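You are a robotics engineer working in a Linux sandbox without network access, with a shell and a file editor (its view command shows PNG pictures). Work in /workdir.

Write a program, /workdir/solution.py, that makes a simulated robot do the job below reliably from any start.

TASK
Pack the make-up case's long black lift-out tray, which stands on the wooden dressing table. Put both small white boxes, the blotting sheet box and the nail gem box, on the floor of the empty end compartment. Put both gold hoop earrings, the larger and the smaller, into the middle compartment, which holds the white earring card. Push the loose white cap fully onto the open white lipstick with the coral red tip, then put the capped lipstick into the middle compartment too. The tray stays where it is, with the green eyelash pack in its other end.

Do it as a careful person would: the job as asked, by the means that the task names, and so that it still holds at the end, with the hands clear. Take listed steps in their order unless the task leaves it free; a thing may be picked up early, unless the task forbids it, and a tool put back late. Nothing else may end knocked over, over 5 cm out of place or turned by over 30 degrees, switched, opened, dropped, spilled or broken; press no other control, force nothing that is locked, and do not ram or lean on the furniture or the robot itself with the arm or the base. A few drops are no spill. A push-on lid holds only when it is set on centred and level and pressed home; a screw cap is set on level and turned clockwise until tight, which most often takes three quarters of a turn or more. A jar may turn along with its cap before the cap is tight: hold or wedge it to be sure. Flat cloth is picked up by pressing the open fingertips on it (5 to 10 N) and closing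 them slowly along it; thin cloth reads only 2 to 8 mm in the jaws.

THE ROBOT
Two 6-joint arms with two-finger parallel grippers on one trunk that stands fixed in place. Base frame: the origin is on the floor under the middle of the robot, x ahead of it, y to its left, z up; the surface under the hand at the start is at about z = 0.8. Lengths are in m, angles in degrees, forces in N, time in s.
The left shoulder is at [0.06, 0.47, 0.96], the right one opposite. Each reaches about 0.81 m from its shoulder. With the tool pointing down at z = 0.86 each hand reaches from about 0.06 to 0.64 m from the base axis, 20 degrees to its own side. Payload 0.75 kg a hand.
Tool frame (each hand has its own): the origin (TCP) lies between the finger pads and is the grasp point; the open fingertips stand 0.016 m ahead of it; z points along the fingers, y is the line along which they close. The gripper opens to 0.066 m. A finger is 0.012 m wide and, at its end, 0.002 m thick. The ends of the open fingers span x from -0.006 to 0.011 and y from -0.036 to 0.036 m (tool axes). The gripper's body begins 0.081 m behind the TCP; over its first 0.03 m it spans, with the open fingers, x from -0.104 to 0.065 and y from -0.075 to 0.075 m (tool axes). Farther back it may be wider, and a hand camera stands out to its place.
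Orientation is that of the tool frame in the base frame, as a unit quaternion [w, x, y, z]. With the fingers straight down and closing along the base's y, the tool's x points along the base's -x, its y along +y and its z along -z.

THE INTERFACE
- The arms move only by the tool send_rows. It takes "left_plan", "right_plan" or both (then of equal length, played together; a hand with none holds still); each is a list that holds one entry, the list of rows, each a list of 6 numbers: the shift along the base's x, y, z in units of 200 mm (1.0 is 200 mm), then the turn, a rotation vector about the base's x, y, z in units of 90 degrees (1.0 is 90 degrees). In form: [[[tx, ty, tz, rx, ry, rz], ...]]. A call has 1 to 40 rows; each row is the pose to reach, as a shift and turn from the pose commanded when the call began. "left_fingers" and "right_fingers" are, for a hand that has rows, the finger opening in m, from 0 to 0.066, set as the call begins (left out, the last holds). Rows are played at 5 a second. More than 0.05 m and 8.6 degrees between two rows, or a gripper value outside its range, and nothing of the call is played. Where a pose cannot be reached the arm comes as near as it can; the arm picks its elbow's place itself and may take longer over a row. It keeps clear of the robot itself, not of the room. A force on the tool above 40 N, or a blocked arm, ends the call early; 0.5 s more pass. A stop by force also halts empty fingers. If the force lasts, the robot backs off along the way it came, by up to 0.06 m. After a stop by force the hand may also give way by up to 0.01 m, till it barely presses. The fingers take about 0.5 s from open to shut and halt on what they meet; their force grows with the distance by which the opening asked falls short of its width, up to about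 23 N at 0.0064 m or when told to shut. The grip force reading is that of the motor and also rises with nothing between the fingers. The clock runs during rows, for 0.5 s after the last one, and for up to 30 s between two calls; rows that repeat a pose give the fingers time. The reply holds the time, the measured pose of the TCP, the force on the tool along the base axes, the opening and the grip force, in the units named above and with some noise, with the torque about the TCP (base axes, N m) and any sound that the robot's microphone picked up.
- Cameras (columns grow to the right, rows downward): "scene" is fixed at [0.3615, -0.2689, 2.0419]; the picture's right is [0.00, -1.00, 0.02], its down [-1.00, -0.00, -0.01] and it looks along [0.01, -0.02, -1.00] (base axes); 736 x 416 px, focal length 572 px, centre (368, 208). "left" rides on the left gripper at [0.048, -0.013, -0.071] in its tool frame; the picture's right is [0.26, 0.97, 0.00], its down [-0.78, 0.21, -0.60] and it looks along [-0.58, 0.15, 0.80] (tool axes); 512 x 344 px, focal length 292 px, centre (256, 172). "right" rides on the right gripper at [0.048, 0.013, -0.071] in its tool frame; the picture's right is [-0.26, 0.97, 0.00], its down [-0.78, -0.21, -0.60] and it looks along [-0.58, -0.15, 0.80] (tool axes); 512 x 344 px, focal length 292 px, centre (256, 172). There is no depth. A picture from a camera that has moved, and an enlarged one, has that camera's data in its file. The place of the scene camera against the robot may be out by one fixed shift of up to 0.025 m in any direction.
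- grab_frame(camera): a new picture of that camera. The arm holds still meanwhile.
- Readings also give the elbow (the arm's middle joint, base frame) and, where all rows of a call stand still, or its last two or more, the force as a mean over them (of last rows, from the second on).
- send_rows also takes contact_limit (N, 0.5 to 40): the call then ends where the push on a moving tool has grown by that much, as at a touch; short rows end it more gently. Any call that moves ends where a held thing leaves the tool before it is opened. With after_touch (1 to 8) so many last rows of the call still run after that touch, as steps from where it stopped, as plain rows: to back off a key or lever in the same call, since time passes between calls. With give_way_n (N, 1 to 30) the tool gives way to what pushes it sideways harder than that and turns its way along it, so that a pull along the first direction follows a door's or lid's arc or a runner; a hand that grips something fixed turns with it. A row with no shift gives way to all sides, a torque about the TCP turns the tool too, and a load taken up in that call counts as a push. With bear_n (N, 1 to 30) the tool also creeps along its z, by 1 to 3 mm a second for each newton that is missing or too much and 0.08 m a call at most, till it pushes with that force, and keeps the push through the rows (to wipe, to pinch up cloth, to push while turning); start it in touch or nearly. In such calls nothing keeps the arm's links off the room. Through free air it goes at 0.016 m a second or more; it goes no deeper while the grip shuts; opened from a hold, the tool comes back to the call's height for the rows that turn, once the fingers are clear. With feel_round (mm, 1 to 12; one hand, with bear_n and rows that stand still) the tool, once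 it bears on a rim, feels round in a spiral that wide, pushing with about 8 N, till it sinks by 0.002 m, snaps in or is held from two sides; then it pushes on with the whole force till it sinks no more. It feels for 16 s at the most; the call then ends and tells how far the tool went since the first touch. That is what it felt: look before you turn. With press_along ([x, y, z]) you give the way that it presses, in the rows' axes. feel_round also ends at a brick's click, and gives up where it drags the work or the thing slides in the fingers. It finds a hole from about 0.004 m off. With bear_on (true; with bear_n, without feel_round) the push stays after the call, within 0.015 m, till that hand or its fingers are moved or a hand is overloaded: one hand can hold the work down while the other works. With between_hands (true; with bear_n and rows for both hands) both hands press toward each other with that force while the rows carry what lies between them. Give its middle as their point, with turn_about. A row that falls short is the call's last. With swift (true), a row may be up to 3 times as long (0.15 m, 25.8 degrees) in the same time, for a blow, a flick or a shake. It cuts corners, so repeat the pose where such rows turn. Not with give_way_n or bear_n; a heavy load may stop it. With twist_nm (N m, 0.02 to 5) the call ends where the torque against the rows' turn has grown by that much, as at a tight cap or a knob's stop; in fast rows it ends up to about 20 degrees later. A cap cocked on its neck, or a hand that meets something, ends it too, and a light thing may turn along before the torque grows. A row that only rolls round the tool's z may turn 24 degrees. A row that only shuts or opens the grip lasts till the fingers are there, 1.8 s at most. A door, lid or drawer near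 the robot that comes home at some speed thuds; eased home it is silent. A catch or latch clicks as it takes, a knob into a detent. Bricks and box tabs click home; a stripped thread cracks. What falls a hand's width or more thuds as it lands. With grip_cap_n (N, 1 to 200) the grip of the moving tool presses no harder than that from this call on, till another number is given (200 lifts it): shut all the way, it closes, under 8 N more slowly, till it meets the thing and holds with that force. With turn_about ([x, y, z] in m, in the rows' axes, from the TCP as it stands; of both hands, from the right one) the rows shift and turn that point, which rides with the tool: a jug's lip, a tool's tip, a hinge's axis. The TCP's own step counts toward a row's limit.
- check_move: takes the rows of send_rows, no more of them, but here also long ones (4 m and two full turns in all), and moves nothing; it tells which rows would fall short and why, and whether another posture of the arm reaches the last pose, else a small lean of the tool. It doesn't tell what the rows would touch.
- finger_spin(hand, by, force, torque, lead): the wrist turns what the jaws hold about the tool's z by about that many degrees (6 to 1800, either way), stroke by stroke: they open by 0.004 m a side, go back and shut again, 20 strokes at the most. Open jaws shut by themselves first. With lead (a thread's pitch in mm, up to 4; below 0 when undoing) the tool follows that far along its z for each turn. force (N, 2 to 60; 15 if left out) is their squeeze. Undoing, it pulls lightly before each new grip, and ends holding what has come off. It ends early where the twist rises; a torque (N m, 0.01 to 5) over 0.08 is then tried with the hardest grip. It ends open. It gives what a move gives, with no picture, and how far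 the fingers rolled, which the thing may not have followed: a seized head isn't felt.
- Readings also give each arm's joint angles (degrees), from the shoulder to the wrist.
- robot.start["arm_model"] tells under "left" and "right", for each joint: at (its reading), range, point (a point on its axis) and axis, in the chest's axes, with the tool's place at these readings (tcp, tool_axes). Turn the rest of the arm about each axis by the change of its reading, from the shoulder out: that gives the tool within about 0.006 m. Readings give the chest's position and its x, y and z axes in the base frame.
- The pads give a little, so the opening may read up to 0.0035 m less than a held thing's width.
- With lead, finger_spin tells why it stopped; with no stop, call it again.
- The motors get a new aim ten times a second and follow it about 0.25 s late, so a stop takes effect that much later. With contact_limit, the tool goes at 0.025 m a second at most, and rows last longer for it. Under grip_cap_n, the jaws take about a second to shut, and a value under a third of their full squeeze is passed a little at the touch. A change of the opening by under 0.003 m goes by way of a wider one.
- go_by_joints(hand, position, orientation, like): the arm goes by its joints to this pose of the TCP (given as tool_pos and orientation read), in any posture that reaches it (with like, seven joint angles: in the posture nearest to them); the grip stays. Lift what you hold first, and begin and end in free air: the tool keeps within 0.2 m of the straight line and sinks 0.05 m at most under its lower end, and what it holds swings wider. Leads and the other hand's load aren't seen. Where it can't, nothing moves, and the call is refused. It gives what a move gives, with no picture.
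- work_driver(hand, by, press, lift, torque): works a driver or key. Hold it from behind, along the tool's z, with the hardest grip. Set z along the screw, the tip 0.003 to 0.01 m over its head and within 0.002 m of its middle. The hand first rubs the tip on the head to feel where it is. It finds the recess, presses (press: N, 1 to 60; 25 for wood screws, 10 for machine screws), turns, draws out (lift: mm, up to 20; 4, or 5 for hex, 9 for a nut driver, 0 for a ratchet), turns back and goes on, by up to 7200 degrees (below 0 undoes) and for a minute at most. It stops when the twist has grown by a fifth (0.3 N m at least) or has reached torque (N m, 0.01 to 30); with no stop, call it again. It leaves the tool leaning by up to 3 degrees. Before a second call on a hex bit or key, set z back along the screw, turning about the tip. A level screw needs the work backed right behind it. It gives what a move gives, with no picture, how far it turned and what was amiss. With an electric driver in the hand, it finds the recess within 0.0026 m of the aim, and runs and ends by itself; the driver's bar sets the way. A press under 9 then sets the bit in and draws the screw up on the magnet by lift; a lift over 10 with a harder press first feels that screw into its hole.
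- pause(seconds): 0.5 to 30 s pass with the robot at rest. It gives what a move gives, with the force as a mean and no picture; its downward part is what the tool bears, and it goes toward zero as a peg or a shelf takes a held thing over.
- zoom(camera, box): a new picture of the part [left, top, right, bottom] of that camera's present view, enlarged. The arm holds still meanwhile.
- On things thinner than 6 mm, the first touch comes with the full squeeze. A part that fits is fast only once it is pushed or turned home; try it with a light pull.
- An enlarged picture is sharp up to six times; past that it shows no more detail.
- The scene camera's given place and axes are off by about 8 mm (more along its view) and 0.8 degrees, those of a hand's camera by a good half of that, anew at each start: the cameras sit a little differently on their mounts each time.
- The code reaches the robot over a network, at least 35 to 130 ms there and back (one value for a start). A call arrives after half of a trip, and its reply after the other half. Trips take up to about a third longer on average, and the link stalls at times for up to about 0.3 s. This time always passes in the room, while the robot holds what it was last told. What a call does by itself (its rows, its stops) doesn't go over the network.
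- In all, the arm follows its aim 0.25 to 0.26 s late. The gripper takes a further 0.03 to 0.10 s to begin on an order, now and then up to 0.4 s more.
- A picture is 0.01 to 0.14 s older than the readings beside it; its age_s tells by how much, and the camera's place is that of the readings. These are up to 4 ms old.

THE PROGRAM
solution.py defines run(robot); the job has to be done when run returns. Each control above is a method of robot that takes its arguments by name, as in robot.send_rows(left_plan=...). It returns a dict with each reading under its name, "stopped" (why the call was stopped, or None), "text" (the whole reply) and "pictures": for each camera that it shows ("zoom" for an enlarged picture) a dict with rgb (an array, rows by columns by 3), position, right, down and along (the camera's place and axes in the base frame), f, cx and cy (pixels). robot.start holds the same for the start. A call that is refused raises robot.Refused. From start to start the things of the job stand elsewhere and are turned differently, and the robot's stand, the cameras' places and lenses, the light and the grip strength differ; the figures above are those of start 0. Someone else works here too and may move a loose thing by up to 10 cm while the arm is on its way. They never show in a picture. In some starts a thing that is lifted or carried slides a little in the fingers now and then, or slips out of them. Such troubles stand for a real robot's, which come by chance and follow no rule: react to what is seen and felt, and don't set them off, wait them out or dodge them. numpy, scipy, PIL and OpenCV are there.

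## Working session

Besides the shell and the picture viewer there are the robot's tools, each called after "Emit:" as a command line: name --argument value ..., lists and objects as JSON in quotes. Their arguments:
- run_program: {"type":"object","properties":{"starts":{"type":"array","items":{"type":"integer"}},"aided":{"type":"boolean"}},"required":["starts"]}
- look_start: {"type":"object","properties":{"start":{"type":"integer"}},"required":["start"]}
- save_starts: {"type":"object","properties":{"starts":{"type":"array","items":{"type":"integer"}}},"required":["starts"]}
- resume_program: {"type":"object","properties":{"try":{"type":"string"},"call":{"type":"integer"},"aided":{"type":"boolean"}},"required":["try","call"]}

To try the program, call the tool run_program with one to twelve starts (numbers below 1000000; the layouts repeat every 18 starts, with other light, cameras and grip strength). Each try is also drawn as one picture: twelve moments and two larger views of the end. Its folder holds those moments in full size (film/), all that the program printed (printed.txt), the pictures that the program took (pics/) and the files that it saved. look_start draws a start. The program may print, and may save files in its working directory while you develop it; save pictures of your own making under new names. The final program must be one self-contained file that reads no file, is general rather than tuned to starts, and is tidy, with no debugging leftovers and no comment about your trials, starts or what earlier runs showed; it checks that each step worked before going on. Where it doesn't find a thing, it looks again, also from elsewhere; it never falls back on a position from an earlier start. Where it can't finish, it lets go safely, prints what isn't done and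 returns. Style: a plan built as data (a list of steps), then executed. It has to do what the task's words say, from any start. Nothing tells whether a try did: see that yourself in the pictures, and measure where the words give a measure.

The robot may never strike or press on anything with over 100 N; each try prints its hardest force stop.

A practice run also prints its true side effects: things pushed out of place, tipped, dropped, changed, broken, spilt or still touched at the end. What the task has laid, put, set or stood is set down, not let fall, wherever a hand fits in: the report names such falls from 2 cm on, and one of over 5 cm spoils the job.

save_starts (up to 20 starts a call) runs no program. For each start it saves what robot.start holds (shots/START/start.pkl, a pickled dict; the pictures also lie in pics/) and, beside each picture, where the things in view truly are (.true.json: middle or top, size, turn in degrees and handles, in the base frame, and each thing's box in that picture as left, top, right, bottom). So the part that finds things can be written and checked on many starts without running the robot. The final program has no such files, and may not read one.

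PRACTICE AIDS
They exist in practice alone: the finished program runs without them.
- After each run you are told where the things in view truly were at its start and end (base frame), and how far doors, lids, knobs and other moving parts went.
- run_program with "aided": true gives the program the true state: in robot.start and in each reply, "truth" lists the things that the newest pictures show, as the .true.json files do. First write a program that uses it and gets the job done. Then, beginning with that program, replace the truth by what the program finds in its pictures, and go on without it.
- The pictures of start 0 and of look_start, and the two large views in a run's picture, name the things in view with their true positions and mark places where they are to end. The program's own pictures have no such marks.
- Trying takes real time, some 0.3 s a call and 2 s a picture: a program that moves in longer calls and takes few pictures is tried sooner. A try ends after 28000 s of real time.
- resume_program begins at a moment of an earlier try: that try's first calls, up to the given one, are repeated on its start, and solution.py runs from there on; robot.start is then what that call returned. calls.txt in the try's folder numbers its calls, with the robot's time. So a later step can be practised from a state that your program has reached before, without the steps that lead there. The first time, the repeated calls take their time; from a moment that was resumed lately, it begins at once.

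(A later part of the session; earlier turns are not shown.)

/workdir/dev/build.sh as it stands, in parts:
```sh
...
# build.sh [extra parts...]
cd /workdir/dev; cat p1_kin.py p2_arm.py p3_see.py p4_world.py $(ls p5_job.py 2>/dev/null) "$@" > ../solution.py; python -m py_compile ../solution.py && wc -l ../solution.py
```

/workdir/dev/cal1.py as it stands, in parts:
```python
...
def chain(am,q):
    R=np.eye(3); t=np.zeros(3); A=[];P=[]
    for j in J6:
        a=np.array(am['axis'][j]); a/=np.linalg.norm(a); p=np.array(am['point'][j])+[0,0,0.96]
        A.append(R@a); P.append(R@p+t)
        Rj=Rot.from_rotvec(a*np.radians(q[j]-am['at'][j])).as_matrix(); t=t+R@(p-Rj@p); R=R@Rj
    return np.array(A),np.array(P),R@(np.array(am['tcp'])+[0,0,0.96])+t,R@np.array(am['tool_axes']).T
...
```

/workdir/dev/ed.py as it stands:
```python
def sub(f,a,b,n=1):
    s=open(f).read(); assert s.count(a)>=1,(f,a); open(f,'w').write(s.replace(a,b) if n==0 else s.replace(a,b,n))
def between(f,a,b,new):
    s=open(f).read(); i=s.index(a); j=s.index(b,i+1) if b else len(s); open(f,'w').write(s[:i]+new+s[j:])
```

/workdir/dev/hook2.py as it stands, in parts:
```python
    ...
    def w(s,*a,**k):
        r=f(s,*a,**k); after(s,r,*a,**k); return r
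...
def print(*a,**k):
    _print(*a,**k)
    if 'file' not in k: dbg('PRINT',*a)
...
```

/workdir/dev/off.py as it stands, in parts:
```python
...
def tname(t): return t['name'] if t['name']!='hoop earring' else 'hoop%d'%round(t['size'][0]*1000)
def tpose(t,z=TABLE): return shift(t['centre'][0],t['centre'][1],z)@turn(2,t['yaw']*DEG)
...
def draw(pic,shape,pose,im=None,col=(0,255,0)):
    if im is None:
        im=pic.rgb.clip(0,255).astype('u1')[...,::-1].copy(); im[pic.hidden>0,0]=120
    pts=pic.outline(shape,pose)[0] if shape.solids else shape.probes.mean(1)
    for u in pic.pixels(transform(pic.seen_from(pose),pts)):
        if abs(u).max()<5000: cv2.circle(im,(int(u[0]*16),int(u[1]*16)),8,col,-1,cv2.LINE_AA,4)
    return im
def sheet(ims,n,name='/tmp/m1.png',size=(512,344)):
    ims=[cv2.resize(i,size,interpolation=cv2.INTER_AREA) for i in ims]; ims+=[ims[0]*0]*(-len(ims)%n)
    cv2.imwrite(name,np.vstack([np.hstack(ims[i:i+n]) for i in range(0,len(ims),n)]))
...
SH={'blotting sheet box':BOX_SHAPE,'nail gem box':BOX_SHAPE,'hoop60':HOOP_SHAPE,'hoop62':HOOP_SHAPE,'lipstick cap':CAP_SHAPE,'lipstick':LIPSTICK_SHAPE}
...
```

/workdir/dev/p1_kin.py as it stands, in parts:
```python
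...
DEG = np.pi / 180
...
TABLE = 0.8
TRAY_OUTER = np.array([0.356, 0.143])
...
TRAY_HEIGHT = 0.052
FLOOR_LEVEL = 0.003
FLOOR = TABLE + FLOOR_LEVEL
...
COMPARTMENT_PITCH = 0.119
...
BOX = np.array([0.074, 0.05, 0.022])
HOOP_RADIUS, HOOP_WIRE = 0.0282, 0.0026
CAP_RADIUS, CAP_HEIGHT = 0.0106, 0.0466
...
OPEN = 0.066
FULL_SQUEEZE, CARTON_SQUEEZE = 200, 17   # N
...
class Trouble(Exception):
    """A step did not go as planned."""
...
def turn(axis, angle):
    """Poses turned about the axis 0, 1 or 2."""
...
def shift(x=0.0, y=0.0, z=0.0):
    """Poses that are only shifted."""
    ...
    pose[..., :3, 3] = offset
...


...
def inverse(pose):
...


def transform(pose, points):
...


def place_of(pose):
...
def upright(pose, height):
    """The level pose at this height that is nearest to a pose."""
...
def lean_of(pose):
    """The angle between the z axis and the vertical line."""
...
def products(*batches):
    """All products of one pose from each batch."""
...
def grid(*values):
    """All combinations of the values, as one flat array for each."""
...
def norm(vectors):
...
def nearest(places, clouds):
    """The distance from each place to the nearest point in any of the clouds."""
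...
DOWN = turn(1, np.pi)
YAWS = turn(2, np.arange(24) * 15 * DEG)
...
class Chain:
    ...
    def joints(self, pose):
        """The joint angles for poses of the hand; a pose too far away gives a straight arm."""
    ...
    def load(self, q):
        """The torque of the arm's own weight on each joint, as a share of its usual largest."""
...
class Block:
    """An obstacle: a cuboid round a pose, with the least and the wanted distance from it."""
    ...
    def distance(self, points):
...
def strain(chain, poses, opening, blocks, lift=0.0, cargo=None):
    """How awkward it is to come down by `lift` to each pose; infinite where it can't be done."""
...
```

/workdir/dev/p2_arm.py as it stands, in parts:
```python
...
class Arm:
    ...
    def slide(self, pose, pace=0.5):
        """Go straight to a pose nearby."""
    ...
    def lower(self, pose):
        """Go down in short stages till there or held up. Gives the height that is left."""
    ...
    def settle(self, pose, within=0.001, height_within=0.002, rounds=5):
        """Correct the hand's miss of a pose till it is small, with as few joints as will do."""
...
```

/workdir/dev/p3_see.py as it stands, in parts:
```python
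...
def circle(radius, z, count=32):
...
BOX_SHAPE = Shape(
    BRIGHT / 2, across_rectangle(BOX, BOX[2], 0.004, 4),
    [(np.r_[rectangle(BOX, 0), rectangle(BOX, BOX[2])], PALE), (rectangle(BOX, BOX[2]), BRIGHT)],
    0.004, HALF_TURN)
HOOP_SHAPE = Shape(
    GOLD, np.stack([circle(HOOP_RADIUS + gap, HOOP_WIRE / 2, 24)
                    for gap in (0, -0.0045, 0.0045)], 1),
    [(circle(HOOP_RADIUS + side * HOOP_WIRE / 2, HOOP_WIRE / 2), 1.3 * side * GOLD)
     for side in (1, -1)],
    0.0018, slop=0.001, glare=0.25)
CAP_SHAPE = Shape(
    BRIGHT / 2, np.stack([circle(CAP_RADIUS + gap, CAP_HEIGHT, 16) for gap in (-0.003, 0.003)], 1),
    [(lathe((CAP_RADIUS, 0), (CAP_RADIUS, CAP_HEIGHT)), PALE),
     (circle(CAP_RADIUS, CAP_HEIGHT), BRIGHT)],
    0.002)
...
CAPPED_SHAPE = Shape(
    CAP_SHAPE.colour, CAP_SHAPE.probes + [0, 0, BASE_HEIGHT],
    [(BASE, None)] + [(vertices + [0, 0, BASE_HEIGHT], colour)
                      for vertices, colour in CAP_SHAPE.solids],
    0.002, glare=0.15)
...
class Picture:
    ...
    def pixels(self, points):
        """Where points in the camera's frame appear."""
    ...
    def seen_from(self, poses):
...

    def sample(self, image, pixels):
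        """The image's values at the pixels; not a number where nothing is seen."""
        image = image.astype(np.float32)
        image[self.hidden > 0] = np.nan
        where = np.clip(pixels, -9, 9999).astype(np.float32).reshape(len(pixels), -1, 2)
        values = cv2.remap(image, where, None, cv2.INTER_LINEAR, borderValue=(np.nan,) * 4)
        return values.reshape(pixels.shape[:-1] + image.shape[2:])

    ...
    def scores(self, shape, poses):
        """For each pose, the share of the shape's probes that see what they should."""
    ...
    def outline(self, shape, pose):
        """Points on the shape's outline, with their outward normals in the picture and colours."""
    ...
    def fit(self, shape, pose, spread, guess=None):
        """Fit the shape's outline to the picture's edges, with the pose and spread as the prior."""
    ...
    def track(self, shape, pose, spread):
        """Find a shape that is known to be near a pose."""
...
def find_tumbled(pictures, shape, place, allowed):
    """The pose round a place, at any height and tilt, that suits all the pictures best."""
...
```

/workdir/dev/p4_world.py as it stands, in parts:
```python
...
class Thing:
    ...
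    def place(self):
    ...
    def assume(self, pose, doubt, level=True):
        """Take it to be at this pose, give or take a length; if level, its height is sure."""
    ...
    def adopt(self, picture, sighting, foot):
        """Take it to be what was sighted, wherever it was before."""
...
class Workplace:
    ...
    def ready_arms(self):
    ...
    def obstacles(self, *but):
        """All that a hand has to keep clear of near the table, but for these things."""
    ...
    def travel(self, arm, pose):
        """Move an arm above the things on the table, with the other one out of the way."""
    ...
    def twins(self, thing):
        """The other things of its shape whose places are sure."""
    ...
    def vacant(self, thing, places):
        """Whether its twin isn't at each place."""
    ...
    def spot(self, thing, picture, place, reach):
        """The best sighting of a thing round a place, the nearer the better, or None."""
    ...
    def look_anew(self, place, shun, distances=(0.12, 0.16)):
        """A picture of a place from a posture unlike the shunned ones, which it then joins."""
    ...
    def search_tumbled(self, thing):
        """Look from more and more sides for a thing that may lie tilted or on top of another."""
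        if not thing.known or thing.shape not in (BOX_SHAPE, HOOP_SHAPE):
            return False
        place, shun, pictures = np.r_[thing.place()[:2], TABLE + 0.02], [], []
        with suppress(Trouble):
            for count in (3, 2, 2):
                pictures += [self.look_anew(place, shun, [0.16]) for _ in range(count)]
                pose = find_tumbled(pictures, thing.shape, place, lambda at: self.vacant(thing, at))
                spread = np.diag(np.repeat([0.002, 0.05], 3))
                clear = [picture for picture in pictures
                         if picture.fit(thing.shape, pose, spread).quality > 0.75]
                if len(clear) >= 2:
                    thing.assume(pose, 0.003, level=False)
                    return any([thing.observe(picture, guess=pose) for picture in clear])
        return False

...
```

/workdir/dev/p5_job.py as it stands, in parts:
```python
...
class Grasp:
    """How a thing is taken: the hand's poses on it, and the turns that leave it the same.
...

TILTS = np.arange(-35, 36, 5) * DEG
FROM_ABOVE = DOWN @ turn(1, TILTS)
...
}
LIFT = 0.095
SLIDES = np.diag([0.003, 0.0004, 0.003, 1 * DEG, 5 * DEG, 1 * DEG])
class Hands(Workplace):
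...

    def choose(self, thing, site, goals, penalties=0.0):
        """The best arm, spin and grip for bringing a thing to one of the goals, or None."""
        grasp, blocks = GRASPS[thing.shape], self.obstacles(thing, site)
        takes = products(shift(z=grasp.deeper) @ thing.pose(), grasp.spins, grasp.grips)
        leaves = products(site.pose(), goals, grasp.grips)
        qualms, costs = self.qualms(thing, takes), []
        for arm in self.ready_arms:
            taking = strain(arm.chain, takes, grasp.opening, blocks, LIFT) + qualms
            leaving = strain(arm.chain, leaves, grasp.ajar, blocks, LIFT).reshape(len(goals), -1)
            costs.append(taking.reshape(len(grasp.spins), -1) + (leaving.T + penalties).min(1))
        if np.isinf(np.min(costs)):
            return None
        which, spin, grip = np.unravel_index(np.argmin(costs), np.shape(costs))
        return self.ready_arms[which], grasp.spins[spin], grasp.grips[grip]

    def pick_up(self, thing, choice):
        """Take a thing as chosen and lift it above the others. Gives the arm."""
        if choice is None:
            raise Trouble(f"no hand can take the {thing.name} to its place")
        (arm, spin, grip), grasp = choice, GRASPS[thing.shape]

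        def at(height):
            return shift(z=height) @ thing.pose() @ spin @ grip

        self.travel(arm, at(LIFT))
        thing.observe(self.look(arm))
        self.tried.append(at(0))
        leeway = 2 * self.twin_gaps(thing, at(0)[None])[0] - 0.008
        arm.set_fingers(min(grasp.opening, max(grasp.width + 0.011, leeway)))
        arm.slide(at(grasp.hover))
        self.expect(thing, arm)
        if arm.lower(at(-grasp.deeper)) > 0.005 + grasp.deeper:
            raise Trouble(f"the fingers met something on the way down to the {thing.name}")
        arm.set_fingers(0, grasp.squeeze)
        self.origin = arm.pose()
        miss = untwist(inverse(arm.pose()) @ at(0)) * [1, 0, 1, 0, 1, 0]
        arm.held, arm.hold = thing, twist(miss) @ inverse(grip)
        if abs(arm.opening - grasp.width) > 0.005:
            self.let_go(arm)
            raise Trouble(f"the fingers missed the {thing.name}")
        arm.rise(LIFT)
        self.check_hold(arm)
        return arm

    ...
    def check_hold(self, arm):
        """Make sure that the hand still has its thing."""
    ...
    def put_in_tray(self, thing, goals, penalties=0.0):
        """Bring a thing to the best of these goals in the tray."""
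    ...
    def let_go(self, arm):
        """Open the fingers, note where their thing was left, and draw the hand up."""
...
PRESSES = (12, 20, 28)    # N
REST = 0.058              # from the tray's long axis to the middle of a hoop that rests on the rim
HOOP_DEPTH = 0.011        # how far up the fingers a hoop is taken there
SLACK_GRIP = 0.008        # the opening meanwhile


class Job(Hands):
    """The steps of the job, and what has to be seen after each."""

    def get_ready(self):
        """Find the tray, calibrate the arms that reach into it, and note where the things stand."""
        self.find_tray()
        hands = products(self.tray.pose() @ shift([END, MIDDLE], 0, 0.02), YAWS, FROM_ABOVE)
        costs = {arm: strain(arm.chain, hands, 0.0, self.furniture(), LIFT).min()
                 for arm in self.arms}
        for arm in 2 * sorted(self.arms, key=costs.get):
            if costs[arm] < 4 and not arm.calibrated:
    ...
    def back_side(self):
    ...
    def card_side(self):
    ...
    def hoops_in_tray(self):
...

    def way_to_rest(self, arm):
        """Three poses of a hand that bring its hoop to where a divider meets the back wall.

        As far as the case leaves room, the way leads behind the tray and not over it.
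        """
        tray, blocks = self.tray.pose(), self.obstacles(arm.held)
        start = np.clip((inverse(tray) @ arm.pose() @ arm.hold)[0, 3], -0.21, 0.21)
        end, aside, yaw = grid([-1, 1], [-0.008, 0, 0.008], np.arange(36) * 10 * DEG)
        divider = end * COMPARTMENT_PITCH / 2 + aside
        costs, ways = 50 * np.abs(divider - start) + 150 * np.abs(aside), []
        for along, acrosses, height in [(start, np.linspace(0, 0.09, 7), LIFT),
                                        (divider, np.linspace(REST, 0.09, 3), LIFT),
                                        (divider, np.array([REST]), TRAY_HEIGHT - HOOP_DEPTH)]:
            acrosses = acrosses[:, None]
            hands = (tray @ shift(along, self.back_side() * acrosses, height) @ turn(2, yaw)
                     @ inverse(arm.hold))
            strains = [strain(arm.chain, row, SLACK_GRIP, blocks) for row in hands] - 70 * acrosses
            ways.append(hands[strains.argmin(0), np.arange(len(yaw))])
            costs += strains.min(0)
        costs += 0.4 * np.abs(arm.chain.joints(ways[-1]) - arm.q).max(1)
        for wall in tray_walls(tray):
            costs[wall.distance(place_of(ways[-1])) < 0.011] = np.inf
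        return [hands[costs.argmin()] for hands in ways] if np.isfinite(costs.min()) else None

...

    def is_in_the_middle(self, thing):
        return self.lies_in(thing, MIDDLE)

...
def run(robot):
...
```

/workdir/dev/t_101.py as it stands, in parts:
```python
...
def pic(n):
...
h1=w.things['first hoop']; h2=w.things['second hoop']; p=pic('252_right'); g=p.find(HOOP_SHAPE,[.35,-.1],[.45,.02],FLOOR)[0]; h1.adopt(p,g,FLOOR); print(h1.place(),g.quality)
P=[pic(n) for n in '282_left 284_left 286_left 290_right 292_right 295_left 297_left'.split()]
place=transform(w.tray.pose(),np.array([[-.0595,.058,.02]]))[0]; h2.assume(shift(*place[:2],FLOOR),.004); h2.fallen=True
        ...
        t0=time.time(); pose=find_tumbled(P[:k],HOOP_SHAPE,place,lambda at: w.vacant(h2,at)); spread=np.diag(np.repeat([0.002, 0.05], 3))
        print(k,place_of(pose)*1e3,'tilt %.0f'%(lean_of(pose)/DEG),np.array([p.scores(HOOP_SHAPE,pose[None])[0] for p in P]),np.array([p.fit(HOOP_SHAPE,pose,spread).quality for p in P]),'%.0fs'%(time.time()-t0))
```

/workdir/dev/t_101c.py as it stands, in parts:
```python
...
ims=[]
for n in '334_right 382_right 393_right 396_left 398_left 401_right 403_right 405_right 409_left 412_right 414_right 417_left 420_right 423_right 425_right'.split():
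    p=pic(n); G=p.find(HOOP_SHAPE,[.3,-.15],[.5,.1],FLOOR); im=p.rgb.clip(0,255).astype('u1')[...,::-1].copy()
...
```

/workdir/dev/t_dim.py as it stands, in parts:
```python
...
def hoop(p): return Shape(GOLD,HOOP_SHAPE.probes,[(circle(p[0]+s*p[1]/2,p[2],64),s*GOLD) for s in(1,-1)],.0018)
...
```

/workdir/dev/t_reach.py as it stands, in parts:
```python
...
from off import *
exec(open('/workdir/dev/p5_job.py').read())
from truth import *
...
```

View /tmp/s.png

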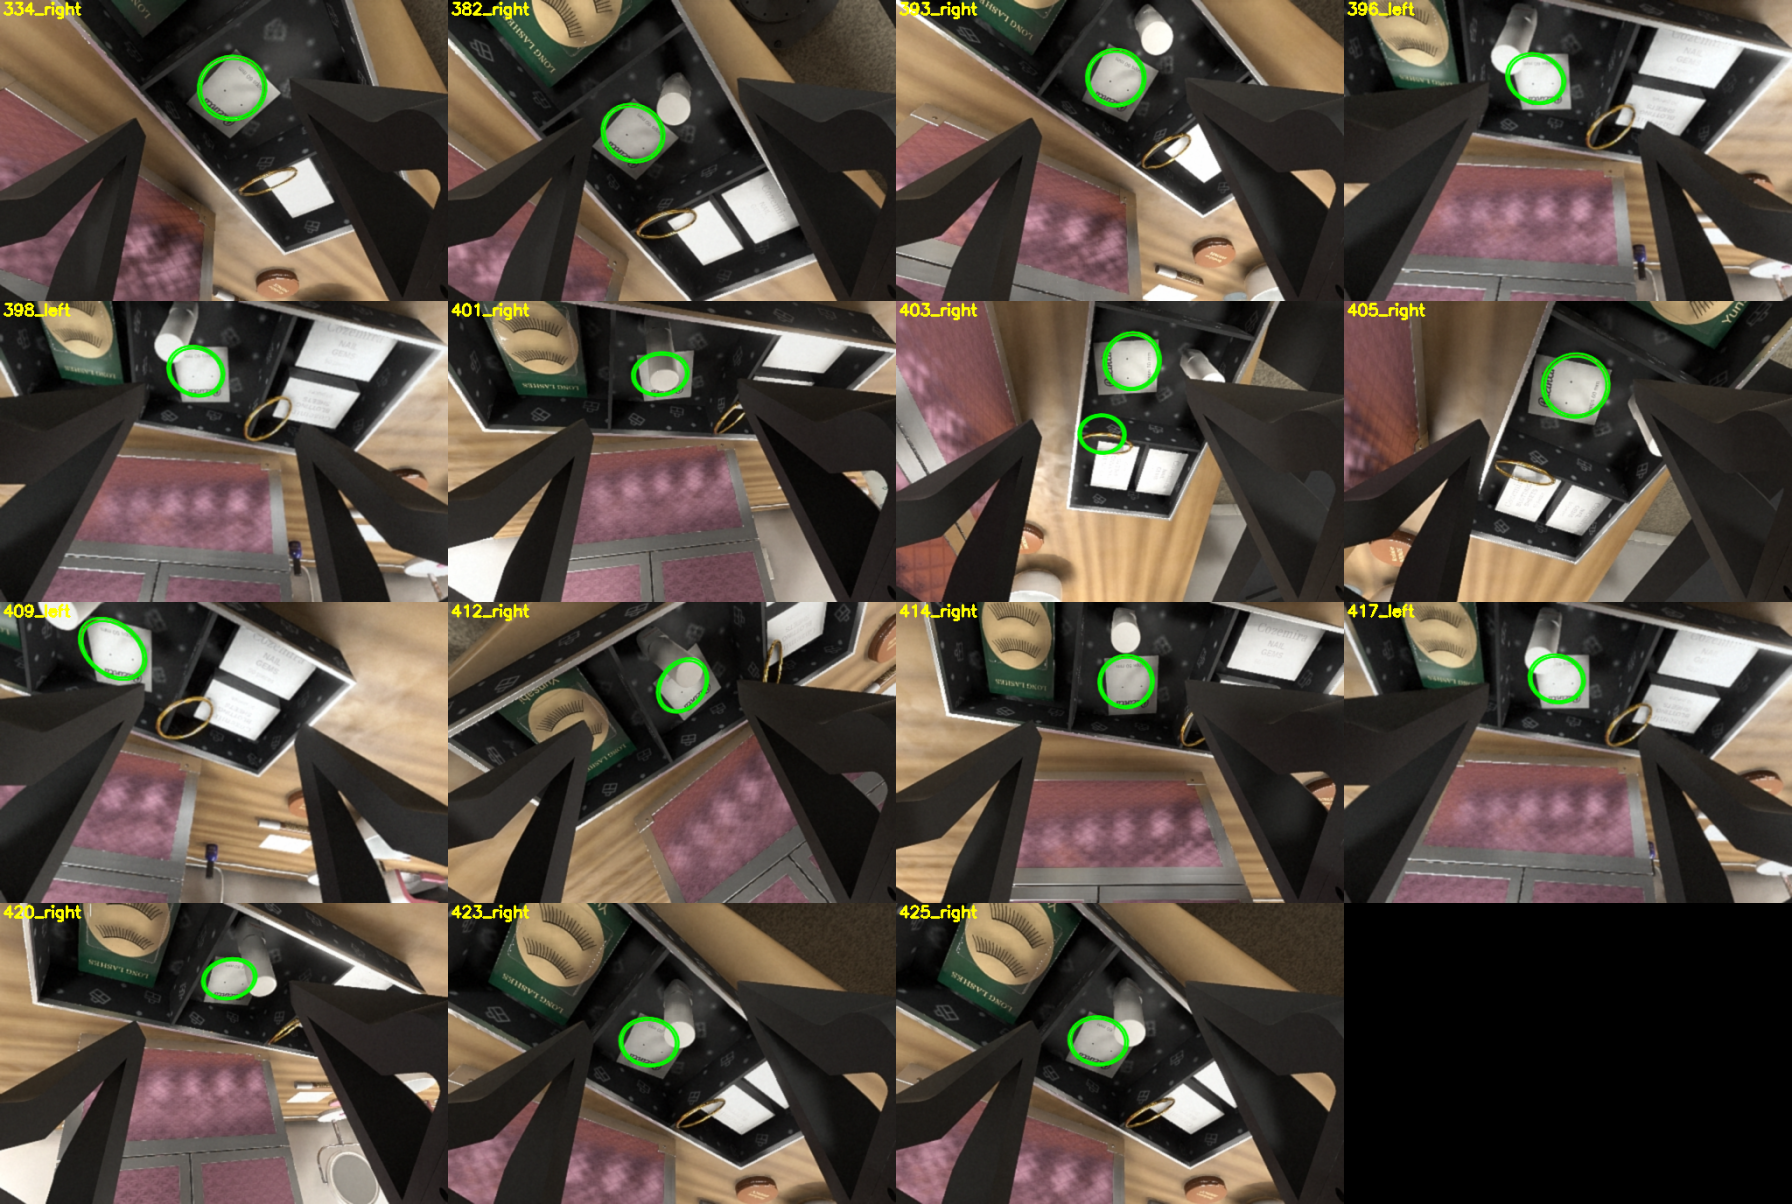

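```bash
cd /workdir/dev; cat > t_mov.py <<'E'
from off import *
seen=set()
for f in sorted(glob.glob('/workdir/runs/0[123]*/log.pkl')):
    try: L=pickle.load(open(f,'rb'))
    except Exception: continue
    T={}; first={}; closed=0; run=f.split('/')[-2]
    for n,k,r,*_ in L:
        if not isinstance(r,dict): continue
        if isinstance(k,dict) and (k.get('left_fingers')==0 or k.get('right_fingers')==0):
            h='left' if 'left_fingers' in k else 'right'; p=np.array(r[h+'_tool_pos'])
            for m in SH:
                if m in T and norm(p[:2]-T[m]['centre'][:2])<.05: first[m]=1
        for t in r.get('truth',[]):
            m=tname(t)
            if m in SH and m in T and m not in first:
                d=np.array(t['centre'])-T[m]['centre']
                if norm(d[:2])>.015 and 'lift-out tray' in T:
                    pts=transform(tpose(t),SH[m].vertices*[1,1,0]); tr=Block(tpose(T['lift-out tray']),np.r_[TRAY_OUTER,.1])
                    oth=min([nearest(pts,[transform(tpose(T[o]),SH[o].vertices*[1,1,0])]).min() for o in SH if o!=m and o in T])
                    key=(run.split('_')[1],m,round(d[0],2),round(d[1],2))
                    if key not in seen: print(run,m[:9],'d %.0f dir %.0f dyaw %.0f'%(norm(d[:2])*1e3,np.arctan2(d[1],d[0])/DEG,t['yaw']-T[m]['yaw']),'to',t['centre'][:2],'gap tray %.0f other %.0f'%(tr.distance(pts).min()*1e3,oth*1e3))
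                    seen.add(key)
            T[m]=t
E
python t_mov.py
```

```text
015_start12 lipstick d 23 dir 115 dyaw 0 to [0.304, -0.365] gap tray 92 other 2
015_start12 lipstick d 256 dir 85 dyaw 27 to [0.328, -0.109] gap tray -45 other 19
015_start13 lipstick d 25 dir 88 dyaw 0 to [0.35, -0.477] gap tray 208 other 4
015_start13 lipstick d 372 dir 95 dyaw -302 to [0.32, -0.106] gap tray -50 other 13
015_start15 lipstick d 19 dir 102 dyaw 0 to [0.321, -0.363] gap tray 205 other 1
015_start15 lipstick d 389 dir 96 dyaw -13 to [0.279, 0.024] gap tray -48 other 22
015_start16 lipstick d 21 dir -98 dyaw 0 to [0.398, -0.265] gap tray 46 other 1
015_start16 lipstick d 194 dir 116 dyaw -120 to [0.313, -0.091] gap tray -40 other 25
015_start17 nail gem  d 51 dir 116 dyaw -8 to [0.362, 0.186] gap tray 114 other 26
015_start17 lipstick d 21 dir 104 dyaw 0 to [0.302, -0.369] gap tray 38 other 0
015_start17 lipstick d 250 dir 86 dyaw 44 to [0.319, -0.12] gap tray -50 other 6
015_start2 lipstick d 23 dir -72 dyaw 0 to [0.464, -0.257] gap tray 153 other 2
015_start2 lipstick d 333 dir 126 dyaw -45 to [0.27, 0.014] gap tray -48 other 21
015_start3 blotting  d 61 dir 63 dyaw -2 to [0.335, 0.411] gap tray 95 other 23
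015_start3 blotting  d 31 dir 61 dyaw 0 to [0.353, 0.445] gap tray 123 other 31
015_start3 lipstick d 24 dir 125 dyaw 0 to [0.395, -0.259] gap tray 156 other 3
015_start3 lipstick d 24 dir -57 dyaw 0 to [0.408, -0.278] gap tray 176 other 3
015_start4 lipstick d 19 dir 115 dyaw 0 to [0.221, -0.234] gap tray 81 other 1
015_start4 lipstick d 218 dir 64 dyaw 24 to [0.318, -0.039] gap tray -45 other 16
015_start6 lipstick d 23 dir -119 dyaw 0 to [0.398, -0.314] gap tray 76 other 2
015_start6 lipstick d 230 dir 100 dyaw -59 to [0.358, -0.088] gap tray -42 other 20
015_start9 lipstick d 23 dir 115 dyaw 0 to [0.337, -0.346] gap tray 115 other 2
015_start9 lipstick d 282 dir 86 dyaw 29 to [0.355, -0.065] gap tray -45 other 22
016_start18 lipstick d 32 dir 22 dyaw 0 to [0.424, -0.706] gap tray 146 other 11
016_start18 lipstick d 65 dir -157 dyaw 0 to [0.364, -0.731] gap tray 165 other 44
016_start18 lipstick d 329 dir 89 dyaw 36 to [0.372, -0.402] gap tray -43 other 22
016_start19 lipstick d 30 dir -92 dyaw 1 to [0.328, -0.307] gap tray 140 other 9
016_start19 lipstick d 66 dir 89 dyaw -1 to [0.329, -0.242] gap tray 76 other 45
016_start19 lipstick d 251 dir 98 dyaw 37 to [0.295, 0.007] gap tray -45 other 18
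016_start21 lipstick d 32 dir 86 dyaw -1 to [0.408, -0.245] gap tray 144 other 11
016_start21 lipstick d 66 dir -92 dyaw 0 to [0.406, -0.311] gap tray 209 other 45
016_start23 nail gem  d 58 dir 148 dyaw -7 to [0.339, 0.172] gap tray 54 other 85
016_start23 nail gem  d 17 dir 147 dyaw 0 to [0.324, 0.181] gap tray 63 other 95
016_start25 lipstick d 34 dir 90 dyaw 1 to [0.392, 0.248] gap tray 76 other 14
016_start25 lipstick d 66 dir -80 dyaw 0 to [0.404, 0.183] gap tray 142 other 45
016_start25 lipstick d 306 dir 97 dyaw 30 to [0.368, 0.487] gap tray -47 other 22
016_start26 nail gem  d 58 dir 127 dyaw 4 to [0.451, 0.243] gap tray 126 other 148
016_start26 lipstick d 31 dir 90 dyaw 0 to [0.466, -0.437] gap tray 148 other 10
016_start26 lipstick d 64 dir -102 dyaw 0 to [0.453, -0.5] gap tray 211 other 44
016_start26 lipstick d 428 dir 102 dyaw 60 to [0.365, -0.082] gap tray -48 other 4
016_start27 lipstick d 31 dir -90 dyaw 0 to [0.346, -0.398] gap tray 167 other 10
016_start27 lipstick d 63 dir 89 dyaw 0 to [0.347, -0.335] gap tray 104 other 42
016_start27 lipstick d 270 dir 88 dyaw 29 to [0.357, -0.065] gap tray -42 other 27
016_start28 lipstick d 32 dir -136 dyaw 0 to [0.425, -0.326] gap tray 102 other 11
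016_start28 lipstick d 35 dir 106 dyaw 0 to [0.415, -0.292] gap tray 79 other 14
016_start28 lipstick d 188 dir 124 dyaw 149 to [0.311, -0.135] gap tray -50 other 8
016_start28 lipstick d 57 dir 124 dyaw 42 to [0.279, -0.088] gap tray -48 other 21
018_start20 lipstick d 31 dir -48 dyaw 0 to [0.48, -0.258] gap tray 164 other 9
018_start20 lipstick d 56 dir 170 dyaw 0 to [0.425, -0.248] gap tray 115 other 35
018_start20 lipstick d 311 dir 120 dyaw 60 to [0.268, 0.02] gap tray -44 other 29
018_start22 blotting  d 63 dir -12 dyaw -3 to [0.317, 0.336] gap tray 177 other 201
018_start22 lipstick d 35 dir -83 dyaw 0 to [0.233, -0.286] gap tray 83 other 14
018_start22 lipstick d 65 dir 79 dyaw 0 to [0.245, -0.222] gap tray 58 other 43
018_start22 lipstick d 196 dir 67 dyaw 23 to [0.322, -0.042] gap tray -46 other 7
018_start24 lipstick d 37 dir -112 dyaw -1 to [0.394, -0.324] gap tray 83 other 16
018_start24 lipstick d 47 dir 114 dyaw 0 to [0.375, -0.281] gap tray 36 other 26
018_start24 lipstick d 201 dir 114 dyaw -211 to [0.292, -0.098] gap tray -50 other 7
018_start24 lipstick d 64 dir 14 dyaw 48 to [0.354, -0.083] gap tray -47 other 23
018_start29 lipstick d 31 dir -109 dyaw 1 to [0.374, -0.417] gap tray 188 other 10
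018_start29 lipstick d 65 dir 68 dyaw 0 to [0.398, -0.357] gap tray 125 other 43
018_start29 lipstick d 303 dir 98 dyaw 33 to [0.355, -0.056] gap tray -50 other 16
018_start31 blotting  d 55 dir 96 dyaw -1 to [0.313, 0.243] gap tray 113 other 46
018_start31 lipstick d 34 dir 43 dyaw -1 to [0.373, -0.478] gap tray 210 other 12
018_start31 lipstick d 64 dir -122 dyaw 1 to [0.34, -0.532] gap tray 264 other 43
018_start31 lipstick d 426 dir 94 dyaw -303 to [0.309, -0.107] gap tray -47 other 21
018_start32 lipstick d 31 dir -88 dyaw 0 to [0.473, -0.296] gap tray 70 other 10
018_start32 lipstick d 45 dir 139 dyaw 0 to [0.439, -0.266] gap tray 33 other 24
018_start32 lipstick d 220 dir 116 dyaw 134 to [0.341, -0.068] gap tray -50 other 15
018_start34 lipstick d 30 dir 156 dyaw 0 to [0.374, -0.231] gap tray 16 other 8
018_start34 lipstick d 52 dir -59 dyaw 0 to [0.401, -0.276] gap tray 52 other 32
018_start34 lipstick d 205 dir 116 dyaw -119 to [0.311, -0.092] gap tray -45 other 21
018_start36 lipstick d 31 dir -163 dyaw 0 to [0.364, -0.73] gap tray 163 other 10
018_start36 lipstick d 64 dir 22 dyaw 0 to [0.422, -0.706] gap tray 145 other 42
018_start36 lipstick d 307 dir 99 dyaw 36 to [0.376, -0.402] gap tray -42 other 27
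018_start39 hoop60 d 45 dir -50 dyaw 2 to [0.611, 0.231] gap tray 102 other 277
018_start39 hoop60 d 18 dir -49 dyaw 0 to [0.624, 0.215] gap tray 118 other 275
018_start39 lipstick d 32 dir 88 dyaw -1 to [0.408, -0.246] gap tray 145 other 11
018_start39 lipstick d 68 dir -91 dyaw 0 to [0.407, -0.314] gap tray 212 other 48
018_start40 lipstick d 33 dir -90 dyaw 1 to [0.23, -0.284] gap tray 82 other 12
018_start40 lipstick d 64 dir 78 dyaw 0 to [0.243, -0.222] gap tray 57 other 43
018_start40 lipstick d 198 dir 66 dyaw -322 to [0.325, -0.041] gap tray -49 other 9
018_start41 hoop62 d 52 dir -142 dyaw 1 to [0.402, -0.548] gap tray 241 other 150
019_start41 nail gem  d 67 dir 24 dyaw 0 to [0.449, 0.168] gap tray 49 other 48
019_start46 blotting  d 60 dir -109 dyaw 4 to [0.31, 0.187] gap tray 34 other 66
020_start29 lipstick d 309 dir 100 dyaw 49 to [0.346, -0.054] gap tray -47 other 30
020_start31 lipstick d 66 dir -124 dyaw 0 to [0.337, -0.532] gap tray 263 other 46
020_start31 lipstick d 426 dir 92 dyaw -302 to [0.319, -0.106] gap tray -50 other 14
020_start37 hoop62 d 67 dir -88 dyaw 0 to [0.501, -0.408] gap tray 246 other 176
020_start37 lipstick d 33 dir -90 dyaw 0 to [0.328, -0.309] gap tray 146 other 12
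020_start37 lipstick d 65 dir 79 dyaw 0 to [0.341, -0.245] gap tray 80 other 44
020_start37 lipstick d 258 dir 100 dyaw 36 to [0.295, 0.009] gap tray -44 other 17
028_start22 lipstick d 158 dir 58 dyaw 23 to [0.325, -0.088] gap tray -43 other 28
028_start34 lipstick d 30 dir 180 dyaw -1 to [0.371, -0.245] gap tray 14 other 8
028_start34 lipstick d 45 dir 50 dyaw 0 to [0.399, -0.21] gap tray 42 other 24
028_start34 lipstick d 151 dir 125 dyaw -119 to [0.312, -0.087] gap tray -42 other 22
028_start42 lipstick d 29 dir -106 dyaw -1 to [0.397, -0.324] gap tray 85 other 9
028_start42 lipstick d 48 dir 116 dyaw 0 to [0.376, -0.281] gap tray 37 other 26
028_start42 lipstick d 147 dir 95 dyaw -213 to [0.364, -0.134] gap tray -24 other 8
028_start42 lipstick d 51 dir 97 dyaw 49 to [0.358, -0.083] gap tray -42 other 24
028_start44 lipstick d 35 dir 70 dyaw 1 to [0.479, -0.437] gap tray 150 other 14
028_start44 lipstick d 66 dir -122 dyaw -1 to [0.444, -0.493] gap tray 205 other 45
028_start44 lipstick d 420 dir 101 dyaw 59 to [0.362, -0.081] gap tray -45 other 7
028_start45 lipstick d 36 dir -113 dyaw 0 to [0.334, -0.398] gap tray 166 other 15
028_start45 lipstick d 66 dir 78 dyaw 0 to [0.348, -0.333] gap tray 101 other 45
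028_start45 lipstick d 266 dir 88 dyaw 29 to [0.356, -0.067] gap tray -41 other 26
028_start47 hoop60 d 49 dir 19 dyaw 3 to [0.637, 0.139] gap tray 119 other 129
028_start47 lipstick d 33 dir -111 dyaw 0 to [0.374, -0.418] gap tray 189 other 12
028_start47 lipstick d 64 dir 56 dyaw 0 to [0.41, -0.365] gap tray 131 other 43
028_start47 lipstick d 316 dir 102 dyaw 33 to [0.343, -0.055] gap tray -45 other 23
028_start48 lipstick d 33 dir 63 dyaw 0 to [0.328, -0.356] gap tray 81 other 12
028_start48 lipstick d 64 dir -101 dyaw 1 to [0.316, -0.419] gap tray 145 other 43
028_start48 lipstick d 306 dir 88 dyaw 27 to [0.326, -0.113] gap tray -43 other 18
028_start49 lipstick d 35 dir 68 dyaw 0 to [0.362, -0.47] gap tray 202 other 13
028_start49 lipstick d 65 dir -122 dyaw -1 to [0.327, -0.524] gap tray 257 other 45
028_start49 lipstick d 415 dir 92 dyaw -301 to [0.309, -0.109] gap tray -46 other 24
028_start50 hoop60 d 55 dir -24 dyaw 1 to [0.577, 0.103] gap tray 107 other 110
028_start50 lipstick d 32 dir -110 dyaw 1 to [0.462, -0.296] gap tray 67 other 11
028_start50 lipstick d 280 dir 115 dyaw -91 to [0.332, -0.037] gap tray -45 other 21
029_start22 hoop60 d 39 dir 159 dyaw 2 to [0.543, 0.083] gap tray 98 other 145
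030_start22 lipstick d 160 dir 59 dyaw 23 to [0.327, -0.085] gap tray -45 other 26
030_start29 nail gem  d 62 dir 167 dyaw -1 to [0.398, 0.255] gap tray 79 other 48
030_start29 lipstick d 67 dir 57 dyaw 1 to [0.409, -0.363] gap tray 129 other 45
030_start29 lipstick d 317 dir 102 dyaw 33 to [0.344, -0.053] gap tray -46 other 18
030_start33 lipstick d 34 dir 64 dyaw 1 to [0.34, -0.353] gap tray 192 other 13
030_start33 lipstick d 66 dir -114 dyaw -1 to [0.313, -0.413] gap tray 254 other 46
030_start33 lipstick d 435 dir 94 dyaw 108 to [0.279, 0.021] gap tray -48 other 22
030_start34 lipstick d 47 dir 47 dyaw -1 to [0.399, -0.21] gap tray 42 other 25
030_start34 lipstick d 188 dir 117 dyaw 0 to [0.313, -0.043] gap tray -41 other 24
030_start36 lipstick d 35 dir 44 dyaw 0 to [0.419, -0.695] gap tray 135 other 13
030_start36 lipstick d 68 dir -148 dyaw 0 to [0.361, -0.731] gap tray 164 other 47
030_start36 lipstick d 330 dir 88 dyaw 36 to [0.372, -0.401] gap tray -46 other 21
030_start40 lipstick d 65 dir 90 dyaw 0 to [0.231, -0.219] gap tray 70 other 44
030_start40 lipstick d 161 dir 53 dyaw 9 to [0.327, -0.089] gap tray -45 other 22
030_start43 lipstick d 35 dir 93 dyaw 0 to [0.392, 0.248] gap tray 76 other 14
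030_start43 lipstick d 71 dir -89 dyaw 0 to [0.393, 0.178] gap tray 146 other 49
030_start43 lipstick d 311 dir 95 dyaw 46 to [0.366, 0.488] gap tray -46 other 20
030_start46 lipstick d 31 dir 149 dyaw 1 to [0.42, -0.289] gap tray 80 other 10
030_start46 lipstick d 21 dir 49 dyaw -1 to [0.434, -0.273] gap tray 89 other 1
030_start46 lipstick d 241 dir 130 dyaw 267 to [0.28, -0.087] gap tray -49 other 18
032_start101 hoop60 d 77 dir -10 dyaw 3 to [0.667, 0.11] gap tray 150 other 156
032_start101 hoop60 d 16 dir -11 dyaw 0 to [0.683, 0.107] gap tray 166 other 172
```

```bash
cd /workdir/dev; cat > /tmp/e2.py <<'E'
from ed import *
f='p5_job.py'
between(f,'TILTS = np.arange(-35','LIFT = 0.095','''TILTS = np.arange(-50, 51, 5) * DEG
FROM_ABOVE = DOWN @ turn(1, TILTS[np.abs(TILTS) < 36 * DEG])
ON_THE_TIPS = DOWN @ turn(1, TILTS) @ shift(0.005 * np.clip(TILTS / (20 * DEG), -1, 1))
AT_THE_WIRE = shift(y=[HOOP_RADIUS, -HOOP_RADIUS])
HOOP_DEPTH = 0.011
GRASPS = {
    BOX_SHAPE: Grasp(shift(z=0.009) @ FROM_ABOVE, turn(2, [0, np.pi]), OPEN, BOX[1], 0.054, 0.04,
                     squeeze=CARTON_SQUEEZE),
    HOOP_SHAPE: Grasp(products(AT_THE_WIRE, ON_THE_TIPS), YAWS, 0.022, 0.0, 0.014, 0.03,
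                      deeper=0.004),
    CAP_SHAPE: Grasp(shift(z=0.024) @ FROM_ABOVE, YAWS, 0.045, 2 * CAP_RADIUS, 0.045, 0.04),
    CAPPED_SHAPE: Grasp(shift(z=0.036) @ FROM_ABOVE, YAWS, 0.045, 2 * CAP_RADIUS, 0.04, 0.055),
}
DEEP_HOOP_GRASP = replace(GRASPS[HOOP_SHAPE], opening=0.016, hover=0.04, deeper=0.0,
                          grips=products(AT_THE_WIRE, FROM_ABOVE @ shift(z=HOOP_DEPTH)))
''')
sub(f,'''    def choose(self, thing, site, goals, penalties=0.0):
        """The best arm, spin and grip for bringing a thing to one of the goals, or None."""
        grasp, blocks = GRASPS[thing.shape], self.obstacles(thing, site)
''','''    def choose(self, thing, site, goals, penalties=0.0, grasp=None):
        """The best arm, grasp, spin and grip for bringing a thing to one of the goals, or None."""
        grasp, blocks = grasp or GRASPS[thing.shape], self.obstacles(thing, site)
''')
sub(f,'return self.ready_arms[which], grasp.spins[spin], grasp.grips[grip]','return self.ready_arms[which], grasp, grasp.spins[spin], grasp.grips[grip]')
sub(f,'(arm, spin, grip), grasp = choice, GRASPS[thing.shape]','arm, grasp, spin, grip = choice')
between(f,'REST = 0.058 ','\n\nclass Job','''REST = 0.058              # from the tray's long axis to the middle of a hoop that rests on the rim
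RIM = TRAY_HEIGHT - 0.001
''')
between(f,'    def way_to_rest','    def is_in_the_middle','''    def way_to_rest(self, arm, rests):
        """Three poses of a hand that bring its hoop to one of the rests.

        As far as the case leaves room, the way leads behind the tray and not over it.
        """
        tray, blocks = self.tray.pose(), self.obstacles(arm.held)
        start = np.clip((inverse(tray) @ arm.pose() @ arm.hold)[0, 3], -0.21, 0.21)
        alongs, each = rests[:, 0, 3], np.arange(len(rests))
        costs, ways = 50 * np.abs(alongs - start), []
        for along, outs, height in [(start, np.linspace(-REST, 0.032, 7), LIFT),
                                    (alongs, np.linspace(0, 0.032, 3), LIFT),
                                    (alongs, np.zeros(1), RIM)]:
            detours = shift(along - alongs, self.back_side() * outs[:, None], height - RIM)
            hands = tray @ detours @ rests @ inverse(arm.hold)
            strains = [strain(arm.chain, row, GRASPS[HOOP_SHAPE].ajar, blocks) - 70 * out
                       for row, out in zip(hands, outs)]
            ways.append(hands[np.argmin(strains, 0), each])
            costs += np.min(strains, 0)
        if np.isinf(costs.min()):
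            raise Trouble(f"the hand can't bring the {arm.held.name} to the tray")
        best = np.argmin(costs + 0.4 * np.abs(arm.chain.joints(ways[-1]) - arm.q).max(1))
        return [hands[best] for hands in ways]

    def rest_on_rim(self, hoop):
        """Lay a hoop where a divider meets the tray's back wall, so that it can be taken deeply.

        On the table only the fingers' very ends get at its wire, and lose it at the least slide.
        """
        dividers = np.array([-1, 1]) * COMPARTMENT_PITCH / 2
        rests = products(shift(dividers, self.back_side() * REST, RIM), YAWS)
        arm = self.pick_up(hoop, self.choose(hoop, self.tray, rests))
        *above, rest = self.way_to_rest(arm, rests)
        for pose in above:
            self.travel(arm, pose)
        arm.slide(shift(z=0.008) @ rest)
        arm.settle(shift(z=0.008) @ rest, 0.002)
        arm.lower(rest)
        self.check_hold(arm)
        self.let_go(arm)
        hoop.assume(upright(hoop.pose(), TABLE + RIM), 0.005)

    def put_hoop(self, hoop):
        """Lay it on the card's side of the middle compartment, not quite on the other hoop."""
        places = shift(*grid([-0.012, 0.012], [-0.024, 0, 0.024], [FLOOR_LEVEL + 0.003]))
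        goals = products(shift(z=HOOP_DEPTH), places, YAWS)
        penalties = 1 - self.card_side() * goals[:, 1, 3] / 0.024
        for other in self.hoops_in_tray():
            penalties += 5 * (norm(goals[:, :2, 3] - other) < 0.018)
        self.rest_on_rim(hoop)
        self.pick_up(hoop, self.choose(hoop, self.tray, goals, penalties, DEEP_HOOP_GRASP))
        self.put_in_tray(hoop, goals, penalties)

''')
f='p3_see.py'
sub(f,'''    def sample(self, image, pixels):''','''    def hide_outline(self, shape, pose):
        """Ignore the outline of a thing that is near a pose."""
        pose = self.track(shape, pose, np.diag(np.repeat([0.002, 0.04], 3))).pose
        points = transform(self.seen_from(pose), self.outline(shape, pose)[0])
        for pixel, depth in zip(self.pixels(points).round().astype(int).tolist(), points[:, 2]):
            cv2.circle(self.hidden, pixel, int(1 + 0.0015 * self.focal / depth), 1, -1)

    def sample(self, image, pixels):''')
f='p4_world.py'
sub(f,'''                pictures += [self.look_anew(place, shun, [0.16]) for _ in range(count)]
''','''                for _ in range(count):
                    pictures.append(self.look_anew(place, shun, [0.16]))
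                    for twin in self.twins(thing):
                        pictures[-1].hide_outline(twin.shape, twin.pose())
''')
E
PYTHONPATH=. python /tmp/e2.py; cat > t_101b.py <<'E'
from t_101 import *
spread=np.diag(np.repeat([0.002, 0.05], 3)); ims=[]
for twin,names in (('290_right','292_right 295_left 297_left'),('393_right','401_right 403_right 405_right'),('393_right','409_left 412_right 414_right'),('393_right','417_left 420_right 423_right')):
    p=pic(twin); h1.assume(shift(.41,-.04,FLOOR),.01); g=w.spot(h1,p,h1.place(),.14); h1.adopt(p,g,FLOOR)
    Q=[pic(n) for n in names.split()]
    for q in Q: q.hide_outline(HOOP_SHAPE,h1.pose())
    at=place if twin=='290_right' else np.r_[h1.place()[:2],.82]
    for rep in range(2):
        t0=time.time(); pose=find_tumbled(Q,HOOP_SHAPE,at,lambda at: w.vacant(h2,at))
        print(place_of(pose)*1e3,'tilt %.0f'%(lean_of(pose)/DEG),np.array([p.scores(HOOP_SHAPE,pose[None])[0] for p in Q]),np.array([p.fit(HOOP_SHAPE,pose,spread).quality for p in Q]),'%.0fs'%(time.time()-t0))
    ims+=[draw(q,HOOP_SHAPE,pose) for q in Q]
sheet(ims[:6],3,'/tmp/s.png',(448,301))
E
python t_101b.py | tail -8
```

```text
[434.08  27.45 841.61] tilt 32 [0.41 0.61 0.4 ] [1.2  1.06 0.98] 9s
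[434.22  27.65 841.31] tilt 32 [0.41 0.62 0.42] [1.23 1.04 0.99] 7s
[425.47 -12.24 839.26] tilt 33 [0.14 0.16 0.17] [0.15 0.18 0.17] 9s
[425.51 -14.4  842.74] tilt 29 [0.14 0.16 0.17] [0.15 0.19 0.16] 9s
[437.66  28.09 840.62] tilt 32 [0.66 0.33 0.29] [1.05 1.2  1.01] 9s
[438.82  28.64 839.57] tilt 32 [0.65 0.41 0.24] [1.05 1.19 1.02] 9s
[447.73  18.08 819.64] tilt 62 [0.3  0.07 0.16] [0.37 0.2  0.33] 8s
[449.98  16.19 817.89] tilt 42 [0.19 0.15 0.14] [0.34 0.35 0.38] 8s
```

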